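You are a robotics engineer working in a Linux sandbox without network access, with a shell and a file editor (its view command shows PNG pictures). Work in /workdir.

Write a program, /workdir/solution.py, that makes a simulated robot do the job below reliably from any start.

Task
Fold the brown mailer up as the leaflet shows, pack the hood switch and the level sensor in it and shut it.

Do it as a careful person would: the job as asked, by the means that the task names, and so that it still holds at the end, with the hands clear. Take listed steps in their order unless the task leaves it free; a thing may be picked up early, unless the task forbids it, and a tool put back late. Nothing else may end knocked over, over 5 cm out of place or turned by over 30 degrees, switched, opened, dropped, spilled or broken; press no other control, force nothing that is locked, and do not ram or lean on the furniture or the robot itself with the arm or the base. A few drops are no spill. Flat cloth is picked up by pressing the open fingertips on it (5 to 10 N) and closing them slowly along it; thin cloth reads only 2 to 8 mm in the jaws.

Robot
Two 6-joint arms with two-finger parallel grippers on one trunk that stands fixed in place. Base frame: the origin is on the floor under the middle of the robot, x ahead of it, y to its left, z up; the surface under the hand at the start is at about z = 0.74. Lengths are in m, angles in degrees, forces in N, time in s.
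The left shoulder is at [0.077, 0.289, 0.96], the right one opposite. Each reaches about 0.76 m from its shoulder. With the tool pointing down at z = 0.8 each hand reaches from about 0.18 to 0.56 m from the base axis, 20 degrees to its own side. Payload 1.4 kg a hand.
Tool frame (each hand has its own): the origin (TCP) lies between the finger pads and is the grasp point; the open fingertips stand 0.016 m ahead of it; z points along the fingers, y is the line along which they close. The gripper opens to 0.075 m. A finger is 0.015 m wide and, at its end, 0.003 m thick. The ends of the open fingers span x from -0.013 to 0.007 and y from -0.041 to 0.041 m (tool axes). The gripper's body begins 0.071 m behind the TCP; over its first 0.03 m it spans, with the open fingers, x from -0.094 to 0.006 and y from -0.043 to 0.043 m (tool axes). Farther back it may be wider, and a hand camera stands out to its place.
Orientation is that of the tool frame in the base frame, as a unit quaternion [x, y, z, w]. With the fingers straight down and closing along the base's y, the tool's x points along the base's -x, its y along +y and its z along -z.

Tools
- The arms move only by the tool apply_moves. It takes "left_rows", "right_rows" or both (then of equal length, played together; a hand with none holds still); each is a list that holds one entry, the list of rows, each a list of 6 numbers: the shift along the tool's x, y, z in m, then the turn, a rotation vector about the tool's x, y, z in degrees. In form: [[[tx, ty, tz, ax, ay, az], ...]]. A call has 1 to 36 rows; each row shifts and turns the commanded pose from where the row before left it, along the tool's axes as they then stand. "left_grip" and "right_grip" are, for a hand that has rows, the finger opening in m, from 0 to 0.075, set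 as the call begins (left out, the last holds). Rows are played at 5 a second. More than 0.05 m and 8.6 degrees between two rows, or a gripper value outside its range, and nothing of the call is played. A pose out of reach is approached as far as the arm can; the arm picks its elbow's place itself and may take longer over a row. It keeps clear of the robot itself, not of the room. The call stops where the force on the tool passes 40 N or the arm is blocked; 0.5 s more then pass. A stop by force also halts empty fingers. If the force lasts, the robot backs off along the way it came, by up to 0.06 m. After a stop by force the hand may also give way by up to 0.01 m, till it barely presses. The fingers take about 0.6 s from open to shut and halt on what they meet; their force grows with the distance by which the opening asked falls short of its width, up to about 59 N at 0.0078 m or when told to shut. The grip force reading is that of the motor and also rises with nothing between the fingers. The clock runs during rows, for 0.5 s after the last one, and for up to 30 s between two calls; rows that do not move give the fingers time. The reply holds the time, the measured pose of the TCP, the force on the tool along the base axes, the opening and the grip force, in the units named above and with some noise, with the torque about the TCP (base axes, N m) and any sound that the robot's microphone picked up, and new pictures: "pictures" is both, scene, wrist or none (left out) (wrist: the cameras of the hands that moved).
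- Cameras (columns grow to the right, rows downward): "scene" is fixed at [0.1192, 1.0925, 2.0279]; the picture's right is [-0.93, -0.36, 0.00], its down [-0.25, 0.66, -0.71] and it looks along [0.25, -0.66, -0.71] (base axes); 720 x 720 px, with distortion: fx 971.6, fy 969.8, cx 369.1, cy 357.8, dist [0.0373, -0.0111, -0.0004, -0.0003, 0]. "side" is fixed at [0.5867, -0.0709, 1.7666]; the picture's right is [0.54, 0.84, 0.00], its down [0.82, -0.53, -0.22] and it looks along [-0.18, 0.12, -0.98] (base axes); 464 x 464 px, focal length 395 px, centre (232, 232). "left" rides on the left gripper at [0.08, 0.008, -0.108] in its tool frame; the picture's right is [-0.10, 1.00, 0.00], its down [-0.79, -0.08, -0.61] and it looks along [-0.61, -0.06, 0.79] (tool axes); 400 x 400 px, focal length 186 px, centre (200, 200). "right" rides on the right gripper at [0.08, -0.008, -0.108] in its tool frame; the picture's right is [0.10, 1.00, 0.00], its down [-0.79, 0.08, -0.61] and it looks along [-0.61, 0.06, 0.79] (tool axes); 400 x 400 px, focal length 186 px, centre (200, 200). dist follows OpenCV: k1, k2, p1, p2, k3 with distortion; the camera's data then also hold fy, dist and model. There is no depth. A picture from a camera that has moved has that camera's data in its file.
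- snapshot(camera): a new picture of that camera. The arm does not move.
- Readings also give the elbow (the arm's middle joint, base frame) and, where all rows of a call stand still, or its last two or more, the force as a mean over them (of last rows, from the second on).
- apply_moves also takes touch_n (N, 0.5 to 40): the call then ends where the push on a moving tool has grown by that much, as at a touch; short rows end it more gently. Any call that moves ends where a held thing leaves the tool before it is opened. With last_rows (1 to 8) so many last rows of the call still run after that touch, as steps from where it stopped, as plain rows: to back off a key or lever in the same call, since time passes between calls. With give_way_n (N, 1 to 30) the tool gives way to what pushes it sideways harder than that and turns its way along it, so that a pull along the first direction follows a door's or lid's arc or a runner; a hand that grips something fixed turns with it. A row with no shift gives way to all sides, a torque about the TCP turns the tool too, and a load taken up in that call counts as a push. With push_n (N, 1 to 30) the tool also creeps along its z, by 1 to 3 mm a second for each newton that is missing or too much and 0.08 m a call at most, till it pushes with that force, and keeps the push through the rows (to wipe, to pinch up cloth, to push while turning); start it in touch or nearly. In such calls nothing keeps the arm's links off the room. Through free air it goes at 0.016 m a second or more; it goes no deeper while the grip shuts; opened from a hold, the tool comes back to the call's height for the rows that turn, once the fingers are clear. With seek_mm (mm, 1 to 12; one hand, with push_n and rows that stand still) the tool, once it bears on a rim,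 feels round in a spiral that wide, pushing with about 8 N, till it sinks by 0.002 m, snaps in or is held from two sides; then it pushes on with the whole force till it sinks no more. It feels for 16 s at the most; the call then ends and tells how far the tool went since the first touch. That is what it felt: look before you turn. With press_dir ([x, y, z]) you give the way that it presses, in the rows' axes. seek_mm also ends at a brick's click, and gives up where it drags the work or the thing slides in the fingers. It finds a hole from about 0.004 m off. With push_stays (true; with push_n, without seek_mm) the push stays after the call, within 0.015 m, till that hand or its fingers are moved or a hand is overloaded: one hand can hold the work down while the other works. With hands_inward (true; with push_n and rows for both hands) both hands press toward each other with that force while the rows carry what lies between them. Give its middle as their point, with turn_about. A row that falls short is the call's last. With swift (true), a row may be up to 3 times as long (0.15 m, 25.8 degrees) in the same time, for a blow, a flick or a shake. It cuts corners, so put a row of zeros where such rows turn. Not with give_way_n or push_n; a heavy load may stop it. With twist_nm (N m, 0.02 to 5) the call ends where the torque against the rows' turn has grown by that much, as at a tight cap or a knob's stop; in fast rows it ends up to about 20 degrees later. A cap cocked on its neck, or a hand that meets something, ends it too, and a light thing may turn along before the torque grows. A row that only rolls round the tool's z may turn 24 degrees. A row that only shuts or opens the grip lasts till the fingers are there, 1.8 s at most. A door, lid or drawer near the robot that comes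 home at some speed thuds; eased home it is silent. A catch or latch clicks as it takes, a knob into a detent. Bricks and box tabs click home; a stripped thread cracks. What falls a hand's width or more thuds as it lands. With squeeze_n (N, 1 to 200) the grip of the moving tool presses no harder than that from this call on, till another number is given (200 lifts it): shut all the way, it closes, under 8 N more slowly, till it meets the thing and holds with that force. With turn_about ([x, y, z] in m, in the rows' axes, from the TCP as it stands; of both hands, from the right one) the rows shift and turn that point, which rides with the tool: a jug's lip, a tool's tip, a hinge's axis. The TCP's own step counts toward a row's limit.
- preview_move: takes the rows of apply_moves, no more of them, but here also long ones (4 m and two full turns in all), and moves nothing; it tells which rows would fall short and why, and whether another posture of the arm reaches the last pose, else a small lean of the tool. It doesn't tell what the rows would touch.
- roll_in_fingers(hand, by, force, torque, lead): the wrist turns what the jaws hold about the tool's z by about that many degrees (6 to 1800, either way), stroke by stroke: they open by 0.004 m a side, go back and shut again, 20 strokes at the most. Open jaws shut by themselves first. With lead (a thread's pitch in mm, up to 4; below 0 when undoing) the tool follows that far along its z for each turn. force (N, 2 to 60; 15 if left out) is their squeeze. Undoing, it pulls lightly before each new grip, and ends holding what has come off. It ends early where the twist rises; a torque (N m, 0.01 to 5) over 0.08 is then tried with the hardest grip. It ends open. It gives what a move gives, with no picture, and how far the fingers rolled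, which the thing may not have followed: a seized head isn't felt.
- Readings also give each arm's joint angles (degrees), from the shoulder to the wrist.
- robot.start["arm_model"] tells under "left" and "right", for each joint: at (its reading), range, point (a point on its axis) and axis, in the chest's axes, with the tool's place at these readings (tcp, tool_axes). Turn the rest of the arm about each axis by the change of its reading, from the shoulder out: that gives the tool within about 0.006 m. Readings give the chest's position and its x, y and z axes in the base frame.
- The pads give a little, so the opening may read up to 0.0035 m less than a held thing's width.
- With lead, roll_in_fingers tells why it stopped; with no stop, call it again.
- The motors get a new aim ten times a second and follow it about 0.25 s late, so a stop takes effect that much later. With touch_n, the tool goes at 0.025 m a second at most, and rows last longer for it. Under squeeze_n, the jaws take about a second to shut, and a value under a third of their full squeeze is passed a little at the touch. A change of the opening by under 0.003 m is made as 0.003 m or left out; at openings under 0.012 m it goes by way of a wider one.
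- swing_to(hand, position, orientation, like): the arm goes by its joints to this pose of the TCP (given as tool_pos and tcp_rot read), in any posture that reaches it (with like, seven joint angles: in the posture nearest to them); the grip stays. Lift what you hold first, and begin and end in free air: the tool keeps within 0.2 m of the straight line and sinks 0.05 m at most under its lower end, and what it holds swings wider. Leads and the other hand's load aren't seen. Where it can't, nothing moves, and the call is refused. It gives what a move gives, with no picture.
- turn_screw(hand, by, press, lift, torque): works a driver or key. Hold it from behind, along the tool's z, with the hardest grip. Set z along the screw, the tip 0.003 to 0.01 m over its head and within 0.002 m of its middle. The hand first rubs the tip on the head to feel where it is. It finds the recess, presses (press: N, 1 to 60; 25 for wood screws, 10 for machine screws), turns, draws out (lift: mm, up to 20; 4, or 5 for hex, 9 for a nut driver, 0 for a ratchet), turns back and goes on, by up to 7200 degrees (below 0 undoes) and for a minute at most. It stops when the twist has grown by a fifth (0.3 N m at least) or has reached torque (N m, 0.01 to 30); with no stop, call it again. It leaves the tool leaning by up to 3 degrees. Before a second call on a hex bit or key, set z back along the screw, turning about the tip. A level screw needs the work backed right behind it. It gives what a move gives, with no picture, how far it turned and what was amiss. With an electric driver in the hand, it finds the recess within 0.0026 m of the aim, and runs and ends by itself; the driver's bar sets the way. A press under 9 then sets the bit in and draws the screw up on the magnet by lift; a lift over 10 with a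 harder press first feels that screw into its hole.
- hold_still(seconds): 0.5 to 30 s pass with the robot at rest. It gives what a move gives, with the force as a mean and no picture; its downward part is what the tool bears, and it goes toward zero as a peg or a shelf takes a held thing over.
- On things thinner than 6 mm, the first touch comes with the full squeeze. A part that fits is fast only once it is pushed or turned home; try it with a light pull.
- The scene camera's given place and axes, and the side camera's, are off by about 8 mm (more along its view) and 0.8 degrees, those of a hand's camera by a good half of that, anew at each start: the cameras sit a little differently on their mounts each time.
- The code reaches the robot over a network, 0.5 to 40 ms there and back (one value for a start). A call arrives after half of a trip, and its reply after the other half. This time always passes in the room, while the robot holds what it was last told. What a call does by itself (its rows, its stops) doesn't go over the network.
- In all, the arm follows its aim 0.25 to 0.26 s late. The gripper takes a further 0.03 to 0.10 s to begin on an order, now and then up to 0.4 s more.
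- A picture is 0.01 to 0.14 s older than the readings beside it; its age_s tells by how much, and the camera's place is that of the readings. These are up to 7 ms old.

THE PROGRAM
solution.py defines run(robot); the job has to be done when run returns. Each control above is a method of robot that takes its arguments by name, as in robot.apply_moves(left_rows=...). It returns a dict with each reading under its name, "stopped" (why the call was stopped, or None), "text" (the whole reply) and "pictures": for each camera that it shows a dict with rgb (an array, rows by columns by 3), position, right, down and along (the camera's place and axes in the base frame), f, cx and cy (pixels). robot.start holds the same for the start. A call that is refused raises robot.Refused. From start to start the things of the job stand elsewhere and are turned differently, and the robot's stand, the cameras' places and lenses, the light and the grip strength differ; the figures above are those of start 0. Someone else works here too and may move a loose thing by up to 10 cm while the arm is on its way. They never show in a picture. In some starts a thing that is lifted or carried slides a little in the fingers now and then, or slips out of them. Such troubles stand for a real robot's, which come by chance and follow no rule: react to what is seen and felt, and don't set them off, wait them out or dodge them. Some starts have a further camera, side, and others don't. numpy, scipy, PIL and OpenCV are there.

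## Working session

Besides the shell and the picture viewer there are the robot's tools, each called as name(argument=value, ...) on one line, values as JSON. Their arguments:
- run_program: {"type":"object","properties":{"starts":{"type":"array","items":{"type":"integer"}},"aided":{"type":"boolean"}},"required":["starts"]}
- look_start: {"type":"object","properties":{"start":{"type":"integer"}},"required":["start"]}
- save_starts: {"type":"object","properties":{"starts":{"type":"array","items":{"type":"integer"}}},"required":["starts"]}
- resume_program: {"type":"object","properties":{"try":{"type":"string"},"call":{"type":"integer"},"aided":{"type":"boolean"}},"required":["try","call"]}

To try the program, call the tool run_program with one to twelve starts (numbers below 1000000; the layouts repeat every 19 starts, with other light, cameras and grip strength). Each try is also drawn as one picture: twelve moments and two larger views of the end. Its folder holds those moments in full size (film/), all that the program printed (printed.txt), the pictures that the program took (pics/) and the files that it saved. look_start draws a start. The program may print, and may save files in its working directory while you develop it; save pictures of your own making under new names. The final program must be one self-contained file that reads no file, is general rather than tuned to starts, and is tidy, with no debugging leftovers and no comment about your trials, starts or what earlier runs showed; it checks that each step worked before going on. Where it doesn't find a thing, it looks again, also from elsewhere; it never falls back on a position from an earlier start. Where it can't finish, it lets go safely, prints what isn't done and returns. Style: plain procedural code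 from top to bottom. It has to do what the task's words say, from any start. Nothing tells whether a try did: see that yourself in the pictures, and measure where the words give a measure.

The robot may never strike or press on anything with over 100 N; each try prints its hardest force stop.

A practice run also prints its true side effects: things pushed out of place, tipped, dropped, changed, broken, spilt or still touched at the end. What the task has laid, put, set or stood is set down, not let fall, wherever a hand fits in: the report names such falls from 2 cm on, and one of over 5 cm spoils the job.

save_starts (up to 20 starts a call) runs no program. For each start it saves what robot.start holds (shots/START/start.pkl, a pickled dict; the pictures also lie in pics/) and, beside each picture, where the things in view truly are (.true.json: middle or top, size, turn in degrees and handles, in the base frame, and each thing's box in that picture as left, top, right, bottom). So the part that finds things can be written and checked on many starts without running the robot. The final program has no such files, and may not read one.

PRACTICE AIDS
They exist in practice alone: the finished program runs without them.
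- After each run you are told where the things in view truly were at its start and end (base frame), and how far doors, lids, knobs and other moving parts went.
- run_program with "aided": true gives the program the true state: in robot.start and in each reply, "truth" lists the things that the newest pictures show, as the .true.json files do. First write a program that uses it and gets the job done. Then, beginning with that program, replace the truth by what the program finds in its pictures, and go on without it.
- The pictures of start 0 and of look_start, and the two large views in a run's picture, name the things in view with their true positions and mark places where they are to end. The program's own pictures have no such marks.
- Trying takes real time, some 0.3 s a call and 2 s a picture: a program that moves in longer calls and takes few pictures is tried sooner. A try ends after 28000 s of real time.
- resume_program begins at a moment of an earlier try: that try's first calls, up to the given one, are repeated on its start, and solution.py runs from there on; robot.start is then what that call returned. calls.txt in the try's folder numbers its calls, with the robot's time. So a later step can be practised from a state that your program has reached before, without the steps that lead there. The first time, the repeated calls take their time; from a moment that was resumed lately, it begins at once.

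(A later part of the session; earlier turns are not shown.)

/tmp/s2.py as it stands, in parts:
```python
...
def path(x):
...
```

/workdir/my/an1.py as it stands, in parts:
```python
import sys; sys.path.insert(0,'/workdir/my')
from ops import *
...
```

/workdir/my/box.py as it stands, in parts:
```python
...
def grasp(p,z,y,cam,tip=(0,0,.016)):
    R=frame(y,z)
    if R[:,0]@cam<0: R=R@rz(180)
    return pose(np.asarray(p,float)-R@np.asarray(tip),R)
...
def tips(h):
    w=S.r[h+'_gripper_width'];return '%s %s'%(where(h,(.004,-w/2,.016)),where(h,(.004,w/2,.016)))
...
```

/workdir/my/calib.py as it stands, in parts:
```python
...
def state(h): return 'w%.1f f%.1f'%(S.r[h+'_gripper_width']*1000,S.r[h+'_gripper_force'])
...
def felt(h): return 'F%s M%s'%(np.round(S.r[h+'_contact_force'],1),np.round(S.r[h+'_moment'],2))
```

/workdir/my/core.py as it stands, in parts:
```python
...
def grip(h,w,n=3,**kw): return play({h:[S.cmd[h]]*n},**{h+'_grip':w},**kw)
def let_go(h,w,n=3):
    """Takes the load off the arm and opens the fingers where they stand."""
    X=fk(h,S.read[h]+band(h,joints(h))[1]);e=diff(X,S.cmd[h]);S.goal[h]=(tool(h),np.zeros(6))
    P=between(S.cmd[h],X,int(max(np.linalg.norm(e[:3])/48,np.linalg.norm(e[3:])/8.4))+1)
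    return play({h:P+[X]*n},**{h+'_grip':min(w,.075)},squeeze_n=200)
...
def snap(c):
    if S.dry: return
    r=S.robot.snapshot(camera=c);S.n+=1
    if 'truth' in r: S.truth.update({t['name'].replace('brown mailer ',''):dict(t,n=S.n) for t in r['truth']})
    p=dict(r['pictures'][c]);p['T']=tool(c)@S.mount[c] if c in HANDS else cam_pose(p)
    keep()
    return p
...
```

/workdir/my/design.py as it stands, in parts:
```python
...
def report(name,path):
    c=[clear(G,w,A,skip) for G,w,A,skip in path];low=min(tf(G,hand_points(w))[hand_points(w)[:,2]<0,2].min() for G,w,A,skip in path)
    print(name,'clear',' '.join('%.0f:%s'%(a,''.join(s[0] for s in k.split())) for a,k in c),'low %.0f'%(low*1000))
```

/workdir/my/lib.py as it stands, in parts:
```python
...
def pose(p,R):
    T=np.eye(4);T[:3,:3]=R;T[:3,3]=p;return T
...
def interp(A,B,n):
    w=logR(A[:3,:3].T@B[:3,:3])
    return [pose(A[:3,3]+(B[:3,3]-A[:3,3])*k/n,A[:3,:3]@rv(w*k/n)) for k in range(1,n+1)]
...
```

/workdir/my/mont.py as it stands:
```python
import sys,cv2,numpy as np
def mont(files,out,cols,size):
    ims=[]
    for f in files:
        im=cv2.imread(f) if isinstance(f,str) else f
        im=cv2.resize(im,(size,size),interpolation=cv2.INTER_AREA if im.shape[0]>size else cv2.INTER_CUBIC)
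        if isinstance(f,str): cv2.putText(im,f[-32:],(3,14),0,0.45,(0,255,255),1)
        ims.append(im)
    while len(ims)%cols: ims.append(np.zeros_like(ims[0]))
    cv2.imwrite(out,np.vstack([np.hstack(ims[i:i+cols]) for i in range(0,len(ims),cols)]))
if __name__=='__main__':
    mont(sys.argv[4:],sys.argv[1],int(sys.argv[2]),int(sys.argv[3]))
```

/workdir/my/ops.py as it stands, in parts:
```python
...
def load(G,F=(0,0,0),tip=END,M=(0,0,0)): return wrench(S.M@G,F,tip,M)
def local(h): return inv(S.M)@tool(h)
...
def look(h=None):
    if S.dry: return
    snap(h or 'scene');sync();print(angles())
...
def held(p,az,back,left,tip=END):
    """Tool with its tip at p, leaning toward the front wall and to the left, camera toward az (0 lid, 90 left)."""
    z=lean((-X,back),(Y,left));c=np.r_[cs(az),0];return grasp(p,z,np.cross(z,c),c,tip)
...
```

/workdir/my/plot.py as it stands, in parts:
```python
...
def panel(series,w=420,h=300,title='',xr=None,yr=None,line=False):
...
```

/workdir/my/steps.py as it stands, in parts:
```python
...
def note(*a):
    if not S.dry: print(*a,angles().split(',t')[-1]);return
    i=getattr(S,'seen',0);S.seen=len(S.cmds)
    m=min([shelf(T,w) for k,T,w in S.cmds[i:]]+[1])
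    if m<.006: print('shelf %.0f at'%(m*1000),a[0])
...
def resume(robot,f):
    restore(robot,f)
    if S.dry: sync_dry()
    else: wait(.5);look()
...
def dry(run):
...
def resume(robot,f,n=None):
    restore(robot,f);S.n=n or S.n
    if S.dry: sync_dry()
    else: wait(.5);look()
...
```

resume_program(try="runs/050_start13", call=211, aided=true)

```text
start 13: the program ran to its end; ended at 424 s after 47 calls; force stops 0; side effects: none; picture: runs/051_start13/film.png
truly, at the start (base frame, m): brown mailer middle [0.34, -0.037, 0.741], turned -93.0 degrees; hood switch middle [0.396, 0.359, 0.748], turned -58.0 degrees; brown mailer inside top [0.344, -0.037, 0.743], turned -93.0 degrees; level sensor middle [0.442, -0.24, 0.748], turned -94.0 degrees; brown mailer right wall top middle [0.332, -0.184, 0.741], turned to -0.0 degrees (shut 90.0, open 0.0); brown mailer right outer wall middle [0.334, -0.153, 0.741], turned to -0.0 degrees (shut 90.0, open 0.0); brown mailer right inner wall middle [0.331, -0.214, 0.741], turned to -0.0 degrees (shut 90.0, open 0.0); brown mailer right back ear middle [0.409, -0.147, 0.741], turned to 0.0 degrees (shut 90.0, open 0.0); brown mailer right front ear middle [0.259, -0.139, 0.741], turned to -0.0 degrees (shut 90.0, open 0.0); brown mailer right lid wing middle [0.486, -0.142, 0.741], turned to 0.0 degrees (shut 90.0, open 0.0); brown mailer back wall middle [0.417, -0.041, 0.741], turned to -0.0 degrees (shut 90.0, open 0.0); brown mailer left front ear middle [0.271, 0.073, 0.741], turned to -0.0 degrees (shut 90.0, open 0.0); brown mailer front wall middle [0.264, -0.033, 0.741], turned to 0.0 degrees (shut 90.0, open 0.0); brown mailer left outer wall middle [0.346, 0.079, 0.741], turned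 to -0.0 degrees (shut 90.0, open 0.0); brown mailer left wall top middle [0.348, 0.11, 0.741], turned to -0.0 degrees (shut 90.0, open 0.0); brown mailer left inner wall middle [0.349, 0.139, 0.741], turned to -0.0 degrees (shut 90.0, open 0.0)
truly, at the end (base frame, m): brown mailer middle [0.381, 0.005, 0.741], turned -90.0 degrees; hood switch middle [0.396, 0.359, 0.748], turned -58.0 degrees; brown mailer inside top [0.385, 0.005, 0.743], turned -90.0 degrees; level sensor middle [0.362, -0.448, 0.748], turned -95.0 degrees; brown mailer left inner wall middle [0.381, 0.182, 0.743], turned to 0.9 degrees (shut 90.0, open 0.0); brown mailer right inner wall middle [0.382, -0.172, 0.743], turned to -0.1 degrees (shut 90.0, open 0.0); brown mailer left wall top middle [0.381, 0.152, 0.742], turned to 0.2 degrees (shut 90.0, open 0.0); brown mailer right wall top middle [0.382, -0.142, 0.742], turned to 0.1 degrees (shut 90.0, open 0.0); brown mailer left outer wall middle [0.381, 0.121, 0.742], turned to 0.6 degrees (shut 90.0, open 0.0); brown mailer left front ear middle [0.346, 0.088, 0.772], turned to 94.3 degrees (shut 90.0, open 0.0); brown mailer right outer wall middle [0.382, -0.111, 0.742], turned to 0.7 degrees (shut 90.0, open 0.0); brown mailer right lid wing middle [0.461, -0.091, 0.839], turned to -1.3 degrees (shut 90.0, open 0.0); brown mailer left lid wing middle [0.469, 0.1, 0.837], turned to -27.7 degrees (shut 90.0, open 0.0); brown mailer right front ear middle [0.347, -0.075, 0.772], turned to 103.5 degrees (shut 90.0, open 0.0); brown mailer right back ear middle [0.431, -0.099, 0.769], turned to 21.9 degrees (shut 90.0, open 0.0); brown mailer left back ear middle [0.417, 0.089, 0.773], turned to 94.4 degrees (shut 90.0, open 0.0)
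truly, parts that move: brown mailer right wall top turns from 90 (shut) to 0 (open) degrees: -0 at the start, -0 to 0.2 on the way, 0.1 at the end; brown mailer right outer wall turns from 90 (shut) to 0 (open) degrees: -0 at the start, -0 to 0.9 on the way, 0.7 at the end; brown mailer right inner wall turns from 90 (shut) to 0 (open) degrees: -0 at the start, -0.4 to -0 on the way, -0.1 at the end; brown mailer right back ear turns from 90 (shut) to 0 (open) degrees: 0 at the start, -10.7 to 44 on the way, 21.9 at the end; brown mailer right front ear turns from 90 (shut) to 0 (open) degrees: -0 at the start, -0 to 172 on the way, 103.5 at the end; brown mailer right lid wing turns from 90 (shut) to 0 (open) degrees: 0 at the start, -4.3 to 0 on the way, -1.3 at the end; brown mailer back wall turns from 90 (shut) to 0 (open) degrees: -0 at the start, -0 to 107.7 on the way, 73.1 at the end; brown mailer left front ear turns from 90 (shut) to 0 (open) degrees: -0 at the start, -0 to 94.3 on the way, 94.3 at the end
#213 M[377, 9, 741],-101.0,t0 F=76 B=76 lfe=94 rfe=94 lbe=-3 rbe=-11? lo=1 li=1 ro=0? lid=-1 lw=-28
held w2.2 f54.1 0 F=81 B=72 lfe=94 rfe=172 lbe=-3? rbe=-11 li=1? ro=1 lid=-1 lw=-28?
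#222 M[414, 62, 742],-92.0,t1 F=82 B=71 lfe=94 rfe=172 lbe=-3? rbe=-11 li=1? ro=1 lid=-1 lw=-28?
34 [ 4.  3. -4.] 1 F=82 B=86 lfe=94 rfe=172 lbe=30 rbe=-11 li=1 ro=1 lid=-1? lw=-28
100 [11.  7.  3.] 0 F=81 B=71 lfe=94 rfe=172 lbe=109 rbe=-11? li=1 ro=1 lid=-1? lw=-28
165 [-4. -0.  1.] 0 F=81 B=60 lfe=94 rfe=172 lbe=169 rbe=-11? li=1 ro=1 lid=-1 lw=-28
held 0 F=81 B=60 lfe=94 rfe=172 lbe=168 rbe=-11? li=1 ro=1 lid=-1 lw=-28
#230 M[415, 62, 742],-92.0,t0 F=80 B=60? lfe=94 rfe=172 lbe=94 rbe=-11 li=1 ro=1 lid=-1? lw=-28
#235 M[439, 111, 741],-92.0,t0 F=76 B=60 lfe=94 rfe=104 lbe=94? rbe=-11 li=1 ro=1 lid=-1 lw=-28?
held w2.2 f54.1 2 F=85 B=60 lfe=94 rfe=104 lbe=94 rbe=-10 li=1 ro=1 lid=-1 lw=-28
#243 M[383, 3, 742],-87.0,t0 F=87 B=60 lfe=94 rfe=104 lbe=94 rbe=-10 lo=1 li=1 ro=1 lid=-1 lw=-28
29 [ 6. -1.  1.] 3 F=90 B=72 lfe=94 rfe=104 lbe=94 rbe=21 lo=1 li=1? ro=1 lid=-1? lw=-28?
97 [-14.   7.  -1.] 2 F=89 B=93 lfe=94 rfe=104 lbe=94 rbe=33 lo=1 li=1? ro=1 lid=-1? lw=-28?
165 [-23.  16.  -5.] 0 F=87 B=87 lfe=94 rfe=104 lbe=94 rbe=44 lo=1 li=1? ro=1 lid=-1 lw=-28? rw=-4
held 0 F=87 B=87 lfe=94 rfe=104 lbe=94 rbe=44 lo=1 li=1? ro=1 lid=-1 lw=-28? rw=-4
#251 M[380, 4, 742],-89.0,t0 F=88 B=76 lfe=94 rfe=104 lbe=94 rbe=22 lo=1 li=1? ro=1 lid=-1? lw=-28? rw=-1
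#256 M[381, 5, 741],-90.0,t0 F=77 B=73 lfe=94 rfe=104 lbe=94 rbe=22? lo=1 li=1 ro=1? lid=-1 lw=-28 rw=-1
#258 M[381, 5, 741],-90.0,t0 F=77? B=73? lfe=94 rfe=104 lbe=94 rbe=22 lo=1 li=1 ro=1 lid=-1? lw=-28 rw=-1
```

```bash
cd /workdir; cat >> my/steps.py <<'E'
def lid_grasp(h,a):
    out=Y*SIDE[h];return panel('back',{'back':a})@grasp(X*.124+out*.066+Z*MID,-X-out*np.tan(np.radians(64)),Z,out)
def hold_lid(h):
    G=lid_grasp(h,S.A['back']);out=Y*SIDE[h]
    go(**{h:[S.M@sh(out*.09+Z*.03)@G],h+'_grip':.06},step=.04,turn=8,rest=0,squeeze_n=200);go(**{h:[S.M@sh(out*.06+Z*.01)@G,S.M@G]},step=.015)
    grip(h,0,3);note('lid held',state(h))
def lid_borne(h,force,a=90): G=lid_grasp(h,a);return load(G,-Z*force-X*force/12,tf(inv(G),[.049,SIDE[h]*.035,.075]))
def side_pose(h,v,z,out,back,w):
    s=SIDE[h];R=rx(-s*out)@ry(-back)@DOWN;tip=np.array([.003,-s*w/2,.016])
    return pose(np.array([-.003,s*v,z])-R@tip,R),tip
def side_arc(a): return np.array([.0882,MID])+.095*np.array(cs(a))
def top_arc(b): return np.array([.085,.057])+.04*np.array(cs(90+b))
def under_side(h):
    G=side_pose(h,.18,.007,60,15,0)[0];out=Y*SIDE[h]
    go(**{h:[S.M@sh(out*.05+Z*.05)@G],h+'_grip':0},step=.04,turn=8,rest=0,squeeze_n=200);go(**{h:[S.M@sh(out*.04+Z*.002)@G,S.M@G]},step=.015)
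def roll_side(h):
    s=SIDE[h]
    def F(p,out,back,w,f,a): G,tip=side_pose(h,*p,out,back,w);return load(G,np.array([0,-s*cs(a)[1],cs(a)[0]])*f,tip)
    def rep(t): snap(h);note(t,tips(h),state(h))
    for part in((15,30,45),(60,75,90)):
        go(**{h:[F(side_arc(a),np.interp(a,[20,90],[60,30]),np.interp(a,[10,60],[15,38]),0,2,a) for a in part]},step=.012,rest=0);rep(part[-1])
    go(**{h:[F(top_arc(b),30-b/3,38,0,4,90+b) for b in(10,20,30)]},step=.01,rest=0);rep('b30')
    go(**{h:[F(top_arc(45),15,38,.06,4,135)],h+'_grip':.06},step=.012,rest=0);rep('b45')
    for b,w in((70,.06),(95,.06),(120,.06),(140,.04),(160,.026),(180,.01)):
        go(**{h:[F(top_arc(b)-[.008*max(0,b-120)/60,0],max(0,30-b/3),38,w,5*np.interp(b,[120,180],[1,.3]),min(90+b,180))],h+'_grip':w if b<180 else 0},step=.008,squeeze_n=30,rest=2);rep('b%d'%b)
E
cat > solution.py <<'E'
import sys; sys.path.insert(0,'/workdir/my')
from steps import *
def run(robot):
    resume(robot,'051_start13/st/258.pkl');h='left';o='right'
    hold_lid(o);G=lid_grasp(o,S.A['back']-4)
    go(**{o:S.M@sh(Z*.025)@G},step=.01);snap(o);note('lifted')
    under_side(h);snap(h);note('under',tips(h))
    go(**{o:[S.M@G,lid_borne(o,3),lid_borne(o,18)]},step=.01);look(o)
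    roll_side(h);snap('scene')
    let_go(h,.04);look(h)
    go(**{h:S.M@sh(Z*.07)@local(h)});look(h)
if __name__=='__main__':
    dry(run)
    A=dict(S.A,back=90)
    report('hold',[(sh(-Y*o+Z*z)@lid_grasp('right',73),.06,S.A,()) for o,z in((.09,.03),(.06,.01),(.03,.005),(0,0))])
    report('roll',[(side_pose('left',*p,o,b,w)[0],w,A,('left outer','left top','left inner')) for p,o,b,w in(((.18,.007),60,15,0),(side_arc(45),50,31,0),(side_arc(90),30,38,0),(top_arc(45),15,38,.06),(top_arc(120),0,38,.06),(top_arc(180)-[.008,0],0,38,.012))])
E
python solution.py
```

```text
left margins [130.  72.  20.  28.  27.  78.] shelf 30
right margins [137.  66.  61.  19.  22.  28.] shelf 96
hands 77 (row 60/86) wrists 330
hold clear 19:rw 24:rw 23:rbe 9:rw low 27
roll clear 57:lfe 42:lw 27:lw 11:t 11:l 3:lbe low 10
```

resume_program(try="runs/051_start13", call=258, aided=true)

```text
start 13: the program ran to its end; ended at 462 s after 37 calls; force stops 0; side effects: returns box lid is still touched; returns box right dust is still touched; returns box left inner is still touched; picture: runs/052_start13/film.png
truly, at the start (base frame, m): brown mailer middle [0.34, -0.037, 0.741], turned -93.0 degrees; hood switch middle [0.396, 0.359, 0.748], turned -58.0 degrees; brown mailer inside top [0.344, -0.037, 0.743], turned -93.0 degrees; level sensor middle [0.442, -0.24, 0.748], turned -94.0 degrees; brown mailer right wall top middle [0.332, -0.184, 0.741], turned to -0.0 degrees (shut 90.0, open 0.0); brown mailer right outer wall middle [0.334, -0.153, 0.741], turned to -0.0 degrees (shut 90.0, open 0.0); brown mailer right inner wall middle [0.331, -0.214, 0.741], turned to -0.0 degrees (shut 90.0, open 0.0); brown mailer right back ear middle [0.409, -0.147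, 0.741], turned to 0.0 degrees (shut 90.0, open 0.0); brown mailer right front ear middle [0.259, -0.139, 0.741], turned to -0.0 degrees (shut 90.0, open 0.0); brown mailer right lid wing middle [0.486, -0.142, 0.741], turned to 0.0 degrees (shut 90.0, open 0.0); brown mailer back wall middle [0.417, -0.041, 0.741], turned to -0.0 degrees (shut 90.0, open 0.0); brown mailer left front ear middle [0.271, 0.073, 0.741], turned to -0.0 degrees (shut 90.0, open 0.0); brown mailer front wall middle [0.264, -0.033, 0.741], turned to 0.0 degrees (shut 90.0, open 0.0); brown mailer left outer wall middle [0.346, 0.079, 0.741], turned to -0.0 degrees (shut 90.0, open 0.0); brown mailer left wall top middle [0.348, 0.11, 0.741], turned to -0.0 degrees (shut 90.0, open 0.0); brown mailer left inner wall middle [0.349, 0.139, 0.741], turned to -0.0 degrees (shut 90.0, open 0.0)
truly, at the end (base frame, m): brown mailer middle [0.377, -0.001, 0.742], turned -92.0 degrees; hood switch middle [0.396, 0.359, 0.748], turned -58.0 degrees; brown mailer inside top [0.381, -0.001, 0.743], turned -92.0 degrees; level sensor middle [0.362, -0.448, 0.748], turned -95.0 degrees; brown mailer right lid wing middle [0.429, -0.1, 0.844], turned to -2.2 degrees (shut 90.0, open 0.0); brown mailer left inner wall middle [0.381, 0.106, 0.827], turned to 1.1 degrees (shut 90.0, open 0.0); brown mailer right back ear middle [0.416, -0.107, 0.768], turned to 21.9 degrees (shut 90.0, open 0.0); brown mailer left wall top middle [0.381, 0.107, 0.797], turned to 21.1 degrees (shut 90.0, open 0.0); brown mailer lid middle [0.432, -0.003, 0.844], turned to 3.1 degrees (shut 90.0, open 0.0); brown mailer left front ear middle [0.337, 0.085, 0.775], turned to 89.6 degrees (shut 90.0, open 0.0); brown mailer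 left lid wing middle [0.445, 0.091, 0.844], turned to -27.7 degrees (shut 90.0, open 0.0); brown mailer left outer wall middle [0.38, 0.097, 0.768], turned to 69.0 degrees (shut 90.0, open 0.0); brown mailer back wall middle [0.428, -0.003, 0.769], turned to 85.0 degrees (shut 90.0, open 0.0); brown mailer right outer wall middle [0.373, -0.117, 0.742], turned to 0.6 degrees (shut 90.0, open 0.0); brown mailer left back ear middle [0.41, 0.081, 0.769], turned to 94.5 degrees (shut 90.0, open 0.0); brown mailer right front ear middle [0.33, -0.08, 0.774], turned to 103.4 degrees (shut 90.0, open 0.0)
truly, parts that move: brown mailer right wall top turns from 90 (shut) to 0 (open) degrees: -0 at the start, -0 to 0.2 on the way, 0.1 at the end; brown mailer right outer wall turns from 90 (shut) to 0 (open) degrees: -0 at the start, -0 to 0.9 on the way, 0.6 at the end; brown mailer right inner wall turns from 90 (shut) to 0 (open) degrees: -0 at the start, -0.1 to -0 on the way, -0.1 at the end; brown mailer right back ear turns from 90 (shut) to 0 (open) degrees: 0 at the start, -10.7 to 44 on the way, 21.9 at the end; brown mailer right front ear turns from 90 (shut) to 0 (open) degrees: -0 at the start, -0 to 172 on the way, 103.4 at the end; brown mailer right lid wing turns from 90 (shut) to 0 (open) degrees: 0 at the start, -4.3 to 0 on the way, -2.2 at the end; brown mailer back wall turns from 90 (shut) to 0 (open) degrees: -0 at the start, -0 to 93.1 on the way, 85 at the end; brown mailer left front ear turns from 90 (shut) to 0 (open) degrees: -0 at the start, -0 to 94.3 on the way, 89.6 at the end
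#260 M[381, 5, 741],-90.0,t0 F=77? B=73? lfe=94 rfe=104 lbe=94 rbe=22 lo=1 li=1 ro=1 lid=-1? lw=-28 rw=-1
lid held w2.2 f54.1 0 F=77 B=73 lfe=94? rfe=103 lbe=94 rbe=22 lo=1? li=1? ro=1 lid=-0 lw=-28 rw=-1
lifted 1 F=77 B=69 lfe=94? rfe=103 lbe=94 rbe=22 lo=1? li=1? ro=1 lid=-0 lw=-28 rw=-1
under [ -5.1 181.2   5.1] [ -5.1 181.2   5.1] 1 F=77? B=69 lfe=94 rfe=103 lbe=94? rbe=22 lo=1 li=1 ro=1 lid=-1 lw=-28? rw=-1
#270 M[370, 0, 742],-90.0,t0 F=77? B=86 lfe=94? rfe=103 lbe=94 rbe=22 lo=7 lt=4 li=4 ro=1 lid=1 lw=-28? rw=-1
45 [ -3.3 150.3  73.2] [ -3.3 150.3  73.2] w0.0 f38.7 0 F=77? B=86 lfe=94 rfe=103 lbe=94 rbe=22 lo=47 lt=7 li=6 ro=1 lid=2 lw=-28 rw=-0
90 [ -1.3  78.5 102.4] [ -1.3  78.5 102.4] w0.0 f39.2 0 F=77? B=86 lfe=94 rfe=103 lbe=94 rbe=22 lo=91 lt=8 li=8 ro=1 lid=2 lw=-28 rw=-0
b30 [-2.4 51.6 95.7] [-2.4 51.6 95.7] w0.0 f38.5 0 F=77? B=86 lfe=94 rfe=103 lbe=98 rbe=22 lo=91 lt=33 li=14 ro=1 lid=2 lw=-28
b45 [-11.   52.7  79.7] [-10.1 110.6  63.8] w60.1 f0.8 0 F=77? B=86 lfe=94 rfe=103 lbe=94 rbe=22 lo=69 lt=16 li=2 ro=1 lid=2 lw=-28
b70 [-19.1  53.7  54. ] [-18.3 113.5  48.9] w60.1 f0.2 0 F=77 B=86 lfe=94 rfe=103 lbe=94 rbe=22 lo=66 lt=15 li=1 ro=1? lid=2 lw=-28
b95 [-23.4  60.9  31.9] [-22.8 120.9  36. ] w60.1 f0.1 0 F=77 B=86 lfe=94 rfe=103 lbe=94 rbe=22 lo=66 lt=16 li=2 ro=1 lid=2 lw=-28?
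b120 [-26.6  75.1  15.7] [-26.2 134.9  21.6] w60.1 f0.5 0 F=77 B=86 lfe=94 rfe=103 lbe=94 rbe=22 lo=54 lt=24 li=6 ro=1 lid=2 lw=-28?
b140 [-25.1  90.6  12.5] [-25.5 128.7  17.7] w38.5 f6.2 0 F=73 B=85 lfe=72 rfe=103 lbe=94 rbe=22 lo=48 lt=45 li=2 ro=1 lid=3 lw=-28?
b160 [-21.3  93.1  19. ] [-21.7 120.3  22.4] w27.4 f15.6 0 F=61 B=85 lfe=71 rfe=103 lbe=94 rbe=22 lo=59 lt=38 li=-1 ro=1 lid=3 lw=-28? rw=-0
STOPPED 289 stopped in row 6 (left hand): the held thing left the tool; the commanded pose is now the measured one []
b180 [-7.6 86.  30.5] [-7.5 92.1 30.8] w6.1 f28.4 0 F=57 B=85 lfe=90 rfe=103? lbe=94 rbe=22 lo=90 lt=7 li=-6 ro=1 lid=3 lw=-28 rw=-4
#293 M[377, -1, 742],-92.0,t0 F=60 B=85 lfe=90 rfe=103? lbe=94 rbe=22 lo=72 lt=18 ro=1 lid=3 lw=-28 rw=-3
#295 M[377, -1, 742],-92.0,t0 F=60? B=85 lfe=90 rfe=103 lbe=94 rbe=22 lo=69 lt=21 li=1 ro=1 lid=3 lw=-28 rw=-2
```

```bash
cd /workdir; ls runs/052_start13/pics/*.png | xargs -n1 basename | tr '\n' ' '; python my/mont.py my/a.png 4 400 $(ls runs/052_start13/pics/*left.png | head -6) $(ls runs/052_start13/pics/*right.png | tail -1) $(ls runs/052_start13/film/*.png | sed -n 7p)
```

```text
304_scene.png 306_scene.png 311_right.png 314_left.png 316_right.png 318_left.png 320_left.png 323_left.png 325_left.png 327_left.png 329_left.png 331_left.png 333_left.png 335_left.png 337_left.png 338_scene.png 340_left.png 342_left.png 
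```

View /workdir/my/a.png

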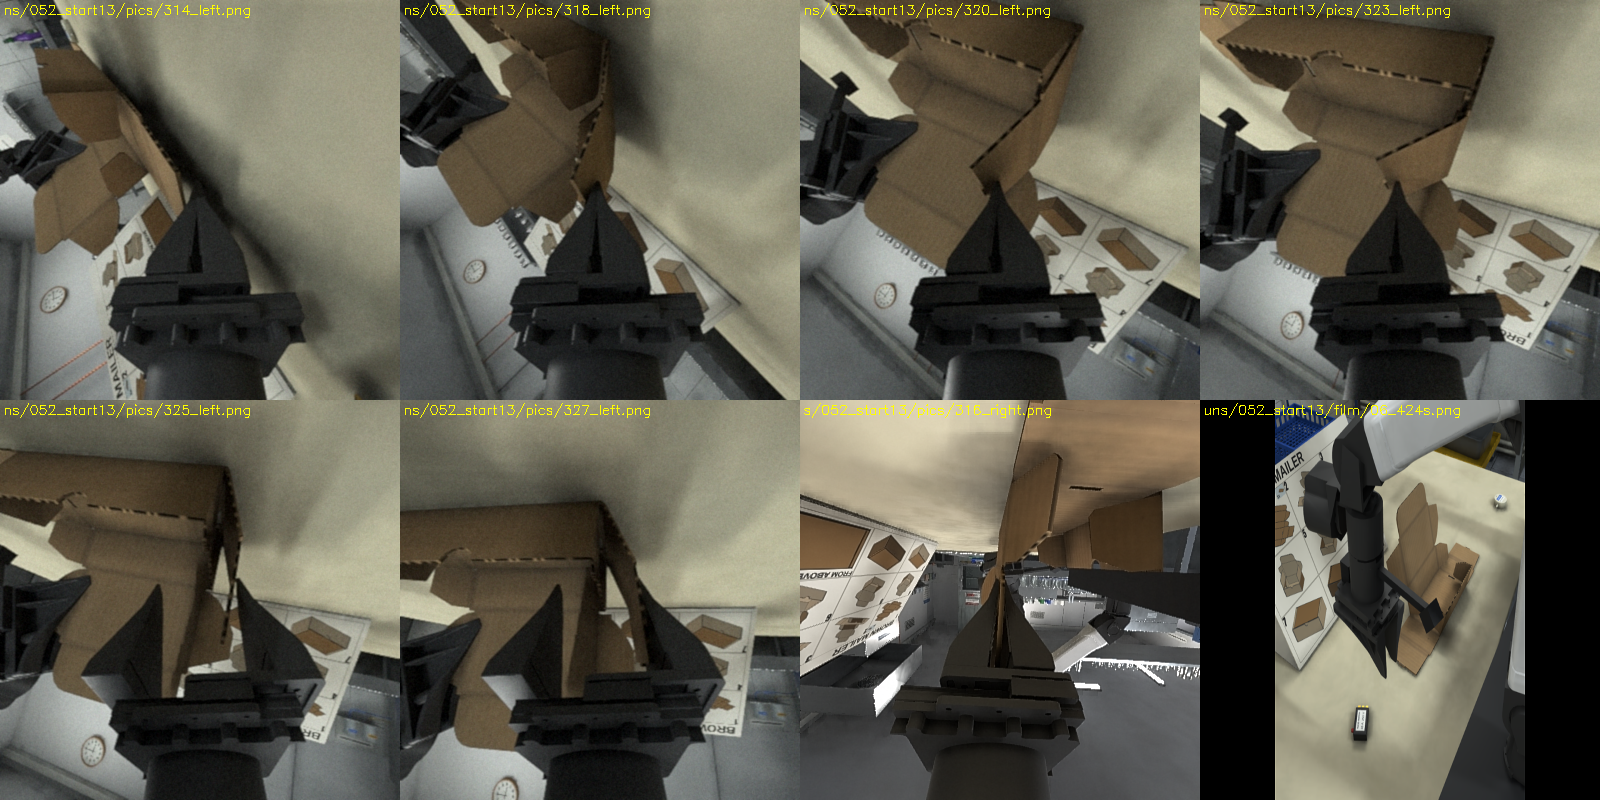

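```bash
cd /workdir; cat >> my/steps.py <<'E'
def top_arc(b): return np.array([.085,.057])+np.interp(b,[0,60,120,180],[.034,.030,.032,.040])*np.array(cs(90+b))
def side_arc(a): return np.array([.0882,MID])+.090*np.array(cs(a))
def roll_side(h):
    s=SIDE[h]
    def F(p,out,back,w,f,a): G,tip=side_pose(h,*p,out,back,w);return load(G,np.array([0,-s*cs(a)[1],cs(a)[0]])*f,tip)
    def rep(t): snap(h);note(t,tips(h),state(h))
    for part,w in(((15,30,45),0),((65,78,90),.052)):
        go(**{h:[F(side_arc(a),np.interp(a,[20,90],[60,30]),np.interp(a,[10,60],[15,38]),w,1,a) for a in part],h+'_grip':w},step=.012,rest=0);rep(part[-1])
    for part in((15,30,45),(60,75,90),(105,120)):
        go(**{h:[F(top_arc(b),max(0,30-b/3),38,.052,2.5,min(180,90+b)) for b in part]},step=.008,rest=0);rep('b%d'%part[-1])
    for b,w in((140,.036),(160,.024),(180,.01)):
        go(**{h:[F(top_arc(b)-[.005*max(0,b-120)/60,0],0,38,w,1.5,180)],h+'_grip':w if b<180 else 0},step=.008,squeeze_n=30,rest=2);rep('b%d'%b)
E
cat > solution.py <<'E'
import sys; sys.path.insert(0,'/workdir/my')
from steps import *
def run(robot):
    resume(robot,'052_start13/st/270.pkl');h='left';o='right'
    roll_side(h);print(S.r['text'][-300:] if not S.dry else '')
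    let_go(h,.04);look(h)
    go(**{h:S.M@sh(Z*.07)@local(h)});look(h)
if __name__=='__main__':
    dry(run)
E
python solution.py
```

```text
left margins [129.  75.  18.  48.  29.  81.] shelf 27
hands 999 (row 0/1) wrists 999
```

resume_program(try="runs/052_start13", call=270, aided=true)

```text
start 13: the program ran to its end; ended at 459 s after 22 calls; force stops 0; side effects: returns box lid is still touched; returns box right dust is still touched; picture: runs/053_start13/film.png
truly, at the start (base frame, m): brown mailer middle [0.34, -0.037, 0.741], turned -93.0 degrees; hood switch middle [0.396, 0.359, 0.748], turned -58.0 degrees; brown mailer inside top [0.344, -0.037, 0.743], turned -93.0 degrees; level sensor middle [0.442, -0.24, 0.748], turned -94.0 degrees; brown mailer right wall top middle [0.332, -0.184, 0.741], turned to -0.0 degrees (shut 90.0, open 0.0); brown mailer right outer wall middle [0.334, -0.153, 0.741], turned to -0.0 degrees (shut 90.0, open 0.0); brown mailer right inner wall middle [0.331, -0.214, 0.741], turned to -0.0 degrees (shut 90.0, open 0.0); brown mailer right back ear middle [0.409, -0.147, 0.741], turned to 0.0 degrees (shut 90.0, open 0.0); brown mailer right front ear middle [0.259, -0.139, 0.741], turned to -0.0 degrees (shut 90.0, open 0.0); brown mailer right lid wing middle [0.486, -0.142, 0.741], turned to 0.0 degrees (shut 90.0, open 0.0); brown mailer back wall middle [0.417, -0.041, 0.741], turned to -0.0 degrees (shut 90.0, open 0.0); brown mailer left front ear middle [0.271, 0.073, 0.741], turned to -0.0 degrees (shut 90.0, open 0.0); brown mailer front wall middle [0.264, -0.033, 0.741], turned to 0.0 degrees (shut 90.0, open 0.0); brown mailer left outer wall middle [0.346, 0.079, 0.741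], turned to -0.0 degrees (shut 90.0, open 0.0); brown mailer left wall top middle [0.348, 0.11, 0.741], turned to -0.0 degrees (shut 90.0, open 0.0); brown mailer left inner wall middle [0.349, 0.139, 0.741], turned to -0.0 degrees (shut 90.0, open 0.0)
truly, at the end (base frame, m): brown mailer middle [0.369, -0.001, 0.742], turned -90.0 degrees; hood switch middle [0.396, 0.359, 0.748], turned -58.0 degrees; brown mailer inside top [0.373, -0.001, 0.743], turned -90.0 degrees; level sensor middle [0.362, -0.448, 0.748], turned -95.0 degrees; brown mailer right lid wing middle [0.425, -0.097, 0.844], turned to 0.7 degrees (shut 90.0, open 0.0); brown mailer left inner wall middle [0.368, 0.101, 0.806], turned to 55.9 degrees (shut 90.0, open 0.0); brown mailer right back ear middle [0.413, -0.105, 0.768], turned to 21.9 degrees (shut 90.0, open 0.0); brown mailer left lid wing middle [0.433, 0.094, 0.844], turned to -27.7 degrees (shut 90.0, open 0.0); brown mailer left wall top middle [0.368, 0.123, 0.787], turned to 38.4 degrees (shut 90.0, open 0.0); brown mailer lid middle [0.424, 0.0, 0.844], turned to 3.2 degrees (shut 90.0, open 0.0); brown mailer left front ear middle [0.334, 0.085, 0.772], turned to 87.7 degrees (shut 90.0, open 0.0); brown mailer left back ear middle [0.399, 0.085, 0.769], turned to 89.5 degrees (shut 90.0, open 0.0); brown mailer left outer wall middle [0.368, 0.105, 0.763], turned to 50.5 degrees (shut 90.0, open 0.0); brown mailer back wall middle [0.42, 0.0, 0.769], turned to 84.8 degrees (shut 90.0, open 0.0); brown mailer right front ear middle [0.335, -0.081, 0.772], turned to 103.4 degrees (shut 90.0, open 0.0); brown mailer right outer wall middle [0.37, -0.117, 0.742], turned to 0.7 degrees (shut 90.0, open 0.0)
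truly, parts that move: brown mailer right wall top turns from 90 (shut) to 0 (open) degrees: -0 at the start, -0 to 0.1 on the way, 0.1 at the end; brown mailer right outer wall turns from 90 (shut) to 0 (open) degrees: -0 at the start, -0 to 0.7 on the way, 0.7 at the end; brown mailer right inner wall turns from 90 (shut) to 0 (open) degrees: -0 at the start, -0.1 to -0 on the way, -0.1 at the end; brown mailer right back ear turns from 90 (shut) to 0 (open) degrees: 0 at the start, 0 to 21.9 on the way, 21.9 at the end; brown mailer right front ear turns from 90 (shut) to 0 (open) degrees: -0 at the start, -0 to 103.5 on the way, 103.4 at the end; brown mailer right lid wing turns from 90 (shut) to 0 (open) degrees: 0 at the start, -1.3 to 0.7 on the way, 0.7 at the end; brown mailer back wall turns from 90 (shut) to 0 (open) degrees: -0 at the start, -0 to 86.5 on the way, 84.8 at the end; brown mailer left front ear turns from 90 (shut) to 0 (open) degrees: -0 at the start, -0 to 95.3 on the way, 87.7 at the end
#272 M[370, 0, 742],-90.0,t0 F=77? B=86 lfe=94? rfe=103 lbe=94 rbe=22 lo=7 lt=4 li=4 ro=1 lid=1 lw=-28? rw=-1
45 [ -3.6 149.3  66.4] [ -3.6 149.3  66.4] w0.0 f38.7 1 F=77? B=86 lfe=94 rfe=103 lbe=94 rbe=22 lo=45 lt=7 li=6 ro=1 lid=2 lw=-28
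90 [-3.4 82.9 94.6] [ -2.7 127.3  67.8] w51.8 f0.1 0 F=77? B=86 lfe=94 rfe=103 lbe=94 rbe=22 lo=91 lt=7 li=6 ro=1 lid=2 lw=-28
b45 [-2.9 57.2 81.1] [ -2.  106.9  66.6] w51.8 f0.0 0 F=77? B=85 lfe=94 rfe=103 lbe=104 rbe=22 lo=91 lt=43 li=13 ro=1 lid=2 lw=-28 rw=0
b90 [-3.1 50.5 56.9] [ -2.8 102.3  56.1] w51.8 f0.0 0 F=77 B=85 lfe=95 rfe=103 lbe=101 rbe=22 lo=91 lt=65 li=33 ro=1? lid=2 lw=-28 rw=0
b120 [-1.8 52.5 39.9] [ -1.5 104.3  39.2] w51.8 f0.6 0 F=77 B=85 lfe=94 rfe=103 lbe=94 rbe=22 lo=90 lt=73 li=53 ro=1? lid=2 lw=-28 rw=1
b140 [-2.5 55.7 29.6] [-2.6 91.3 29. ] w35.6 f0.1 0 F=77 B=85 lfe=89 rfe=103 lbe=93 rbe=22 lo=88 lt=73 li=69 ro=1? lid=3 lw=-28 rw=1
b160 [ 0.4 66.  23.2] [ 0.2 90.8 23.1] w24.8 f0.6 0 F=77 B=85 lfe=89 rfe=103 lbe=91 rbe=22 lo=89 lt=67 li=91 ro=1? lid=3 lw=-28 rw=1
b180 [ 0.3 80.4 20.5] [ 0.2 89.  20.5] w8.6 f37.3 0 F=77 B=85 lfe=90 rfe=103 lbe=90 rbe=22 lo=90 lt=68 li=112 ro=1? lid=3 lw=-28 rw=1
ight_gripper_force: 54.2
right_joint angles: [14.0, 34.5, 0.0, 114.1, 7.9, 29.7, -59.5]
right_elbow: [0.2249, -0.2589, 1.177]
left joints allow a turn about the tool's z of: [160.0, -80.0]
chest position: [-0.0005, -0.0001, 0.96]
chest axes: [[1.0, 0.0, 0.0005], [0.0, 1.0, 0.0], [-0.0005, 0.0, 1.0]]
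#290 M[369, -1, 742],-90.0,t0 F=78 B=85 lfe=89 rfe=103 lbe=90 rbe=22 lo=88 lt=59 li=94 ro=1? lid=3 lw=-28 rw=1
#292 M[369, -1, 742],-90.0,t0 F=78? B=85 lfe=88 rfe=103 lbe=90 rbe=22 lo=50 lt=38 li=56 ro=1 lid=3 lw=-28 rw=1
```

```bash
cd /workdir; tail -8 runs/053_start13/calls.txt; cat > solution.py <<'E'
import sys; sys.path.insert(0,'/workdir/my')
from steps import *
def run(robot):
    resume(robot,'053_start13/st/288.pkl');h='left';o='right'
    G=local(h)
    def rep(t): snap(h);note(t,tips(h),state(h),felt(h),[l for l in S.r['text'].split('\n') if 'sound' in l or 'click' in l or 'hear' in l])
    snap(o)
    for sq,f in((12,8),(12,16),(12,22),(24,30)):
        go(left=load(G,-Z*f),left_grip=0,squeeze_n=sq,rest=3);rep(f)
    snap(o)
    let_go(h,.03);look(h)
    go(**{h:S.M@sh(Z*.07)@local(h)});look(h)
if __name__=='__main__':
    dry(run)
E
python solution.py
```

```text
285 454.4 s apply_moves
286 454.4 s snapshot
287 455.9 s apply_moves
288 455.9 s snapshot
289 457.2 s apply_moves
290 457.2 s snapshot
291 458.6 s apply_moves
292 458.7 s snapshot
shelf -3 at 16
shelf -8 at 22
shelf -24 at 30
left margins [130.  93.  44.  78.  62.  82.] shelf -24
hands 999 (row 0/1) wrists 999
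```

resume_program(try="runs/053_start13", call=288, aided=true)

```text
start 13: the program crashed; ended at 461 s after 8 calls; force stops 0; side effects: returns box lid is still touched; returns box right dust is still touched; returns box left side is still touched; returns box left inner is still touched; picture: runs/054_start13/film.png
truly, at the start (base frame, m): brown mailer middle [0.34, -0.037, 0.741], turned -93.0 degrees; hood switch middle [0.396, 0.359, 0.748], turned -58.0 degrees; brown mailer inside top [0.344, -0.037, 0.743], turned -93.0 degrees; level sensor middle [0.442, -0.24, 0.748], turned -94.0 degrees; brown mailer right wall top middle [0.332, -0.184, 0.741], turned to -0.0 degrees (shut 90.0, open 0.0); brown mailer right outer wall middle [0.334, -0.153, 0.741], turned to -0.0 degrees (shut 90.0, open 0.0); brown mailer right inner wall middle [0.331, -0.214, 0.741], turned to -0.0 degrees (shut 90.0, open 0.0); brown mailer right back ear middle [0.409, -0.147, 0.741], turned to 0.0 degrees (shut 90.0, open 0.0); brown mailer right front ear middle [0.259, -0.139, 0.741], turned to -0.0 degrees (shut 90.0, open 0.0); brown mailer right lid wing middle [0.486, -0.142, 0.741], turned to 0.0 degrees (shut 90.0, open 0.0); brown mailer back wall middle [0.417, -0.041, 0.741], turned to -0.0 degrees (shut 90.0, open 0.0); brown mailer left front ear middle [0.271, 0.073, 0.741], turned to -0.0 degrees (shut 90.0, open 0.0); brown mailer front wall middle [0.264, -0.033, 0.741], turned to 0.0 degrees (shut 90.0, open 0.0); brown mailer left outer wall middle [0.346, 0.079, 0.741], turned to -0.0 degrees (shut 90.0, open 0.0); brown mailer left wall top middle [0.348, 0.11, 0.741], turned to -0.0 degrees (shut 90.0, open 0.0);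 brown mailer left inner wall middle [0.349, 0.139, 0.741], turned to -0.0 degrees (shut 90.0, open 0.0)
truly, at the end (base frame, m): brown mailer middle [0.369, -0.001, 0.741], turned -90.0 degrees; hood switch middle [0.396, 0.359, 0.748], turned -58.0 degrees; brown mailer inside top [0.373, -0.001, 0.743], turned -90.0 degrees; level sensor middle [0.362, -0.448, 0.748], turned -95.0 degrees; brown mailer left inner wall middle [0.368, 0.081, 0.772], turned to 112.7 degrees (shut 90.0, open 0.0); brown mailer left outer wall middle [0.368, 0.088, 0.769], turned to 90.1 degrees (shut 90.0, open 0.0); brown mailer left wall top middle [0.368, 0.084, 0.798], turned to 67.3 degrees (shut 90.0, open 0.0); brown mailer left front ear middle [0.335, 0.084, 0.771], turned to 89.6 degrees (shut 90.0, open 0.0); brown mailer right lid wing middle [0.425, -0.097, 0.844], turned to 0.6 degrees (shut 90.0, open 0.0); brown mailer left back ear middle [0.399, 0.085, 0.769], turned to 89.6 degrees (shut 90.0, open 0.0); brown mailer right back ear middle [0.413, -0.105, 0.768], turned to 21.9 degrees (shut 90.0, open 0.0); brown mailer lid middle [0.424, 0.0, 0.844], turned to 2.8 degrees (shut 90.0, open 0.0); brown mailer back wall middle [0.42, 0.0, 0.769], turned to 85.2 degrees (shut 90.0, open 0.0); brown mailer left lid wing middle [0.433, 0.094, 0.844], turned to -27.7 degrees (shut 90.0, open 0.0); brown mailer front wall middle [0.315, -0.001, 0.768], turned to 79.0 degrees (shut 90.0, open 0.0); brown mailer right front ear middle [0.336, -0.081, 0.771], turned to 103.4 degrees (shut 90.0, open 0.0)
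truly, parts that move: brown mailer right wall top turns from 90 (shut) to 0 (open) degrees: -0 at the start, -0 to 0.1 on the way, 0.1 at the end; brown mailer right outer wall turns from 90 (shut) to 0 (open) degrees: -0 at the start, -0 to 0.7 on the way, 0.7 at the end; brown mailer right inner wall turns from 90 (shut) to 0 (open) degrees: -0 at the start, -0 to -0 on the way, -0 at the end; brown mailer right back ear turns from 90 (shut) to 0 (open) degrees: 0 at the start, 0 to 21.9 on the way, 21.9 at the end; brown mailer right front ear turns from 90 (shut) to 0 (open) degrees: -0 at the start, -0 to 103.4 on the way, 103.4 at the end; brown mailer right lid wing turns from 90 (shut) to 0 (open) degrees: 0 at the start, -0.8 to 0.6 on the way, 0.6 at the end; brown mailer back wall turns from 90 (shut) to 0 (open) degrees: -0 at the start, -0 to 86.5 on the way, 85.2 at the end; brown mailer left front ear turns from 90 (shut) to 0 (open) degrees: -0 at the start, -0 to 95.3 on the way, 89.6 at the end
#290 M[369, -1, 741],-90.0,t0 F=78 B=85 lfe=90 rfe=103 lbe=90 rbe=22 lo=90 lt=68 li=112 ro=1? lid=3 lw=-28 rw=1
8 [ 2.3 80.6 19.9] [ 2.4 89.2 19.9] w8.6 f36.7 F[-2.4 -1.3 14.6] M[-0.24  0.09  0.02] [] 0 F=78 B=85 lfe=90 rfe=103 lbe=90 rbe=22 lo=90 lt=68 li=112 ro=1? lid=3 lw=-28 rw=1
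16 [-0.  81.7 18.5] [ 0.  90.3 18.6] w8.6 f36.1 F[-4.4  5.1 17.3] M[-0.44 -0.31 -0.07] [] 0 F=79 B=85 lfe=90 rfe=103 lbe=90 rbe=22 lo=90 lt=68 li=112 ro=1? lid=3 lw=-28 rw=1
STOPPED 296 None ["left hand out of reach, approached as far as the arm can: row 2 (row 2: the arm would meet the robot's body; short by 0.008 m and 1.0 degrees)"]
Traceback (most recent call last):
  File "solution.py", line 9, in run
    go(left=load(G,-Z*f),left_grip=0,squeeze_n=sq,rest=3);rep(f)
    ~~^^^^^^^^^^^^^^^^^^^^^^^^^^^^^^^^^^^^^^^^^^^^^^^^^^^
  File "/workdir/my/core.py", line 134, in go
    return play({h:v+[v[-1]]*rest for h,v in P.items()},**kw)
  File "/workdir/my/core.py", line 109, in play
    if 'out of reach' in r['text']: raise Stuck('reach')
                                    ^^^^^^^^^^^^^^^^^^^^
core.Stuck: reach
```

```bash
cd /workdir; python - <<'E'
import pickle
d=pickle.load(open('runs/054_start13/st/295.pkl','rb'))
for k in('left inner wall','brown mailer','left wall top','inside','tuck flap','lid'): print(d['truth'].get(k))
print(d['r']['text'])
E
cat > solution.py <<'E'
import sys; sys.path.insert(0,'/workdir/my')
from steps import *
def run(robot):
    resume(robot,'053_start13/st/288.pkl');h='left';o='right'
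    G=local(h)
    def rep(t): snap(h);note(t,tips(h),state(h),[l for l in S.r['text'].split('\n') if 'sound' in l or 'click' in l or 'hear' in l])
    go(left=load(G),left_grip=.012,squeeze_n=200,rest=2);rep('open')
    go(right=lid_borne(o,18,97),rest=2);rep('back')
    go(left=load(G),left_grip=.0075,rest=3);rep('loose')
    go(left=load(G,-Z*14),rest=3);rep('down')
    go(right=lid_borne(o,0,90));let_go(o,.05);go(right=S.M@sh(-Y*.1+Z*.03)@local(o));rep('lid free')
    T=lambda u: held([u,-.0,.04],150,20,-45)
    go(right=[S.M@sh(Z*.06-Y*.06)@T(-.08),S.M@T(-.075)],right_grip=0)
    for f in(3,7): go(right=load(T(-.052),X*f),rest=2,step=.005);rep('front')
    snap(o)
    go(left=load(G),left_grip=.016,rest=2);rep('open')
    go(left=load(sh(Z*.015)@G),rest=1);go(left=load(sh(Z*.015)@G),left_grip=.0075,rest=3);rep('loose')
    go(left=load(G,-Z*14),rest=3);rep('down')
    let_go(h,.03);look(h)
if __name__=='__main__':
    dry(run)
E
python solution.py
```

```text
{'name': 'brown mailer left inner wall', 'centre': [0.368, 0.081, 0.772], 'handles': [[0.368, 0.081, 0.753]], 'moves': 'turns', 'axis': [1.0, 0.01, 0.0], 'pivot': [0.368, 0.081, 0.799], 'now': 112.3, 'shut_open': [90.0, 0.0], 'n': 295}
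{'name': 'brown mailer', 'centre': [0.369, -0.001, 0.741], 'size': [0.176, 0.098, 0.003], 'yaw': -90.0, 'tilt': 0, 'foot_top_z': [0.74, 0.743], 'n': 295}
{'name': 'brown mailer left wall top', 'centre': [0.368, 0.084, 0.798], 'moves': 'turns', 'axis': [1.0, 0.01, 0.0], 'pivot': [0.368, 0.088, 0.797], 'now': 67.6, 'shut_open': [90.0, 0.0], 'n': 295}
{'name': 'brown mailer inside', 'top': [0.373, -0.001, 0.743], 'size': [0.132, 0.071], 'yaw': -90.0, 'n': 295}
{'name': 'brown mailer tuck flap', 'centre': [0.428, 0.0, 0.915], 'handles': [[0.428, 0.0, 0.931]], 'moves': 'turns', 'axis': [-0.01, -1.0, 0.0], 'pivot': [0.427, 0.0, 0.891], 'now': -0.0, 'shut_open': [90.0, 0.0], 'n': 272}
{'name': 'brown mailer lid', 'centre': [0.424, 0.0, 0.844], 'moves': 'turns', 'axis': [0.01, -1.0, 0.0], 'pivot': [0.423, 0.0, 0.796], 'now': 2.8, 'shut_open': [90.0, 0.0], 'n': 295}
time_s: 460.4
left_tool_pos: [0.3623, 0.0821, 0.7764]
left_tcp_rot: [0.013, 0.941, 0.02, 0.338]
left_contact_force: [-4.4, 5.1, 17.3]
left_mean force: [-4.66, 4.64, 17.07]
left_moment: [-0.44, -0.31, -0.07]
left_gripper_width: 0.0086
left_gripper_force: 36.1
left_joint angles: [44.2, 25.5, 0.0, 131.3, -6.1, 117.7, 35.3]
left_elbow: [0.1559, 0.207, 1.1982]
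right_tool_pos: [0.4208, -0.0806, 0.8171]
right_tcp_rot: [-0.588, 0.618, 0.386, 0.352]
right_contact_force: [3.6, -1.3, 15.4]
right_mean force: [4.17, -1.56, 14.65]
right_moment: [0.51, -0.02, 0.26]
right_gripper_width: 0.0022
right_gripper_force: 54.3
right_joint angles: [14.0, 34.5, 0.0, 114.1, 7.9, 29.7, -59.5]
right_elbow: [0.225, -0.259, 1.1779]
left joints allow a turn about the tool's z of: [160.0, -80.0]
chest position: [-0.0004, -0.0001, 0.96]
chest axes: [[1.0, 0.0, 0.0005], [0.0, 1.0, 0.0], [-0.0005, 0.0, 1.0]]
shelf -3 at down
shelf -3 at down
left margins [130.  93.  44.  81.  62.  82.] shelf -3
right margins [140.  86.  25.  41.  24.  22.] shelf 11
hands 33 (row 92/96) wrists 249
```

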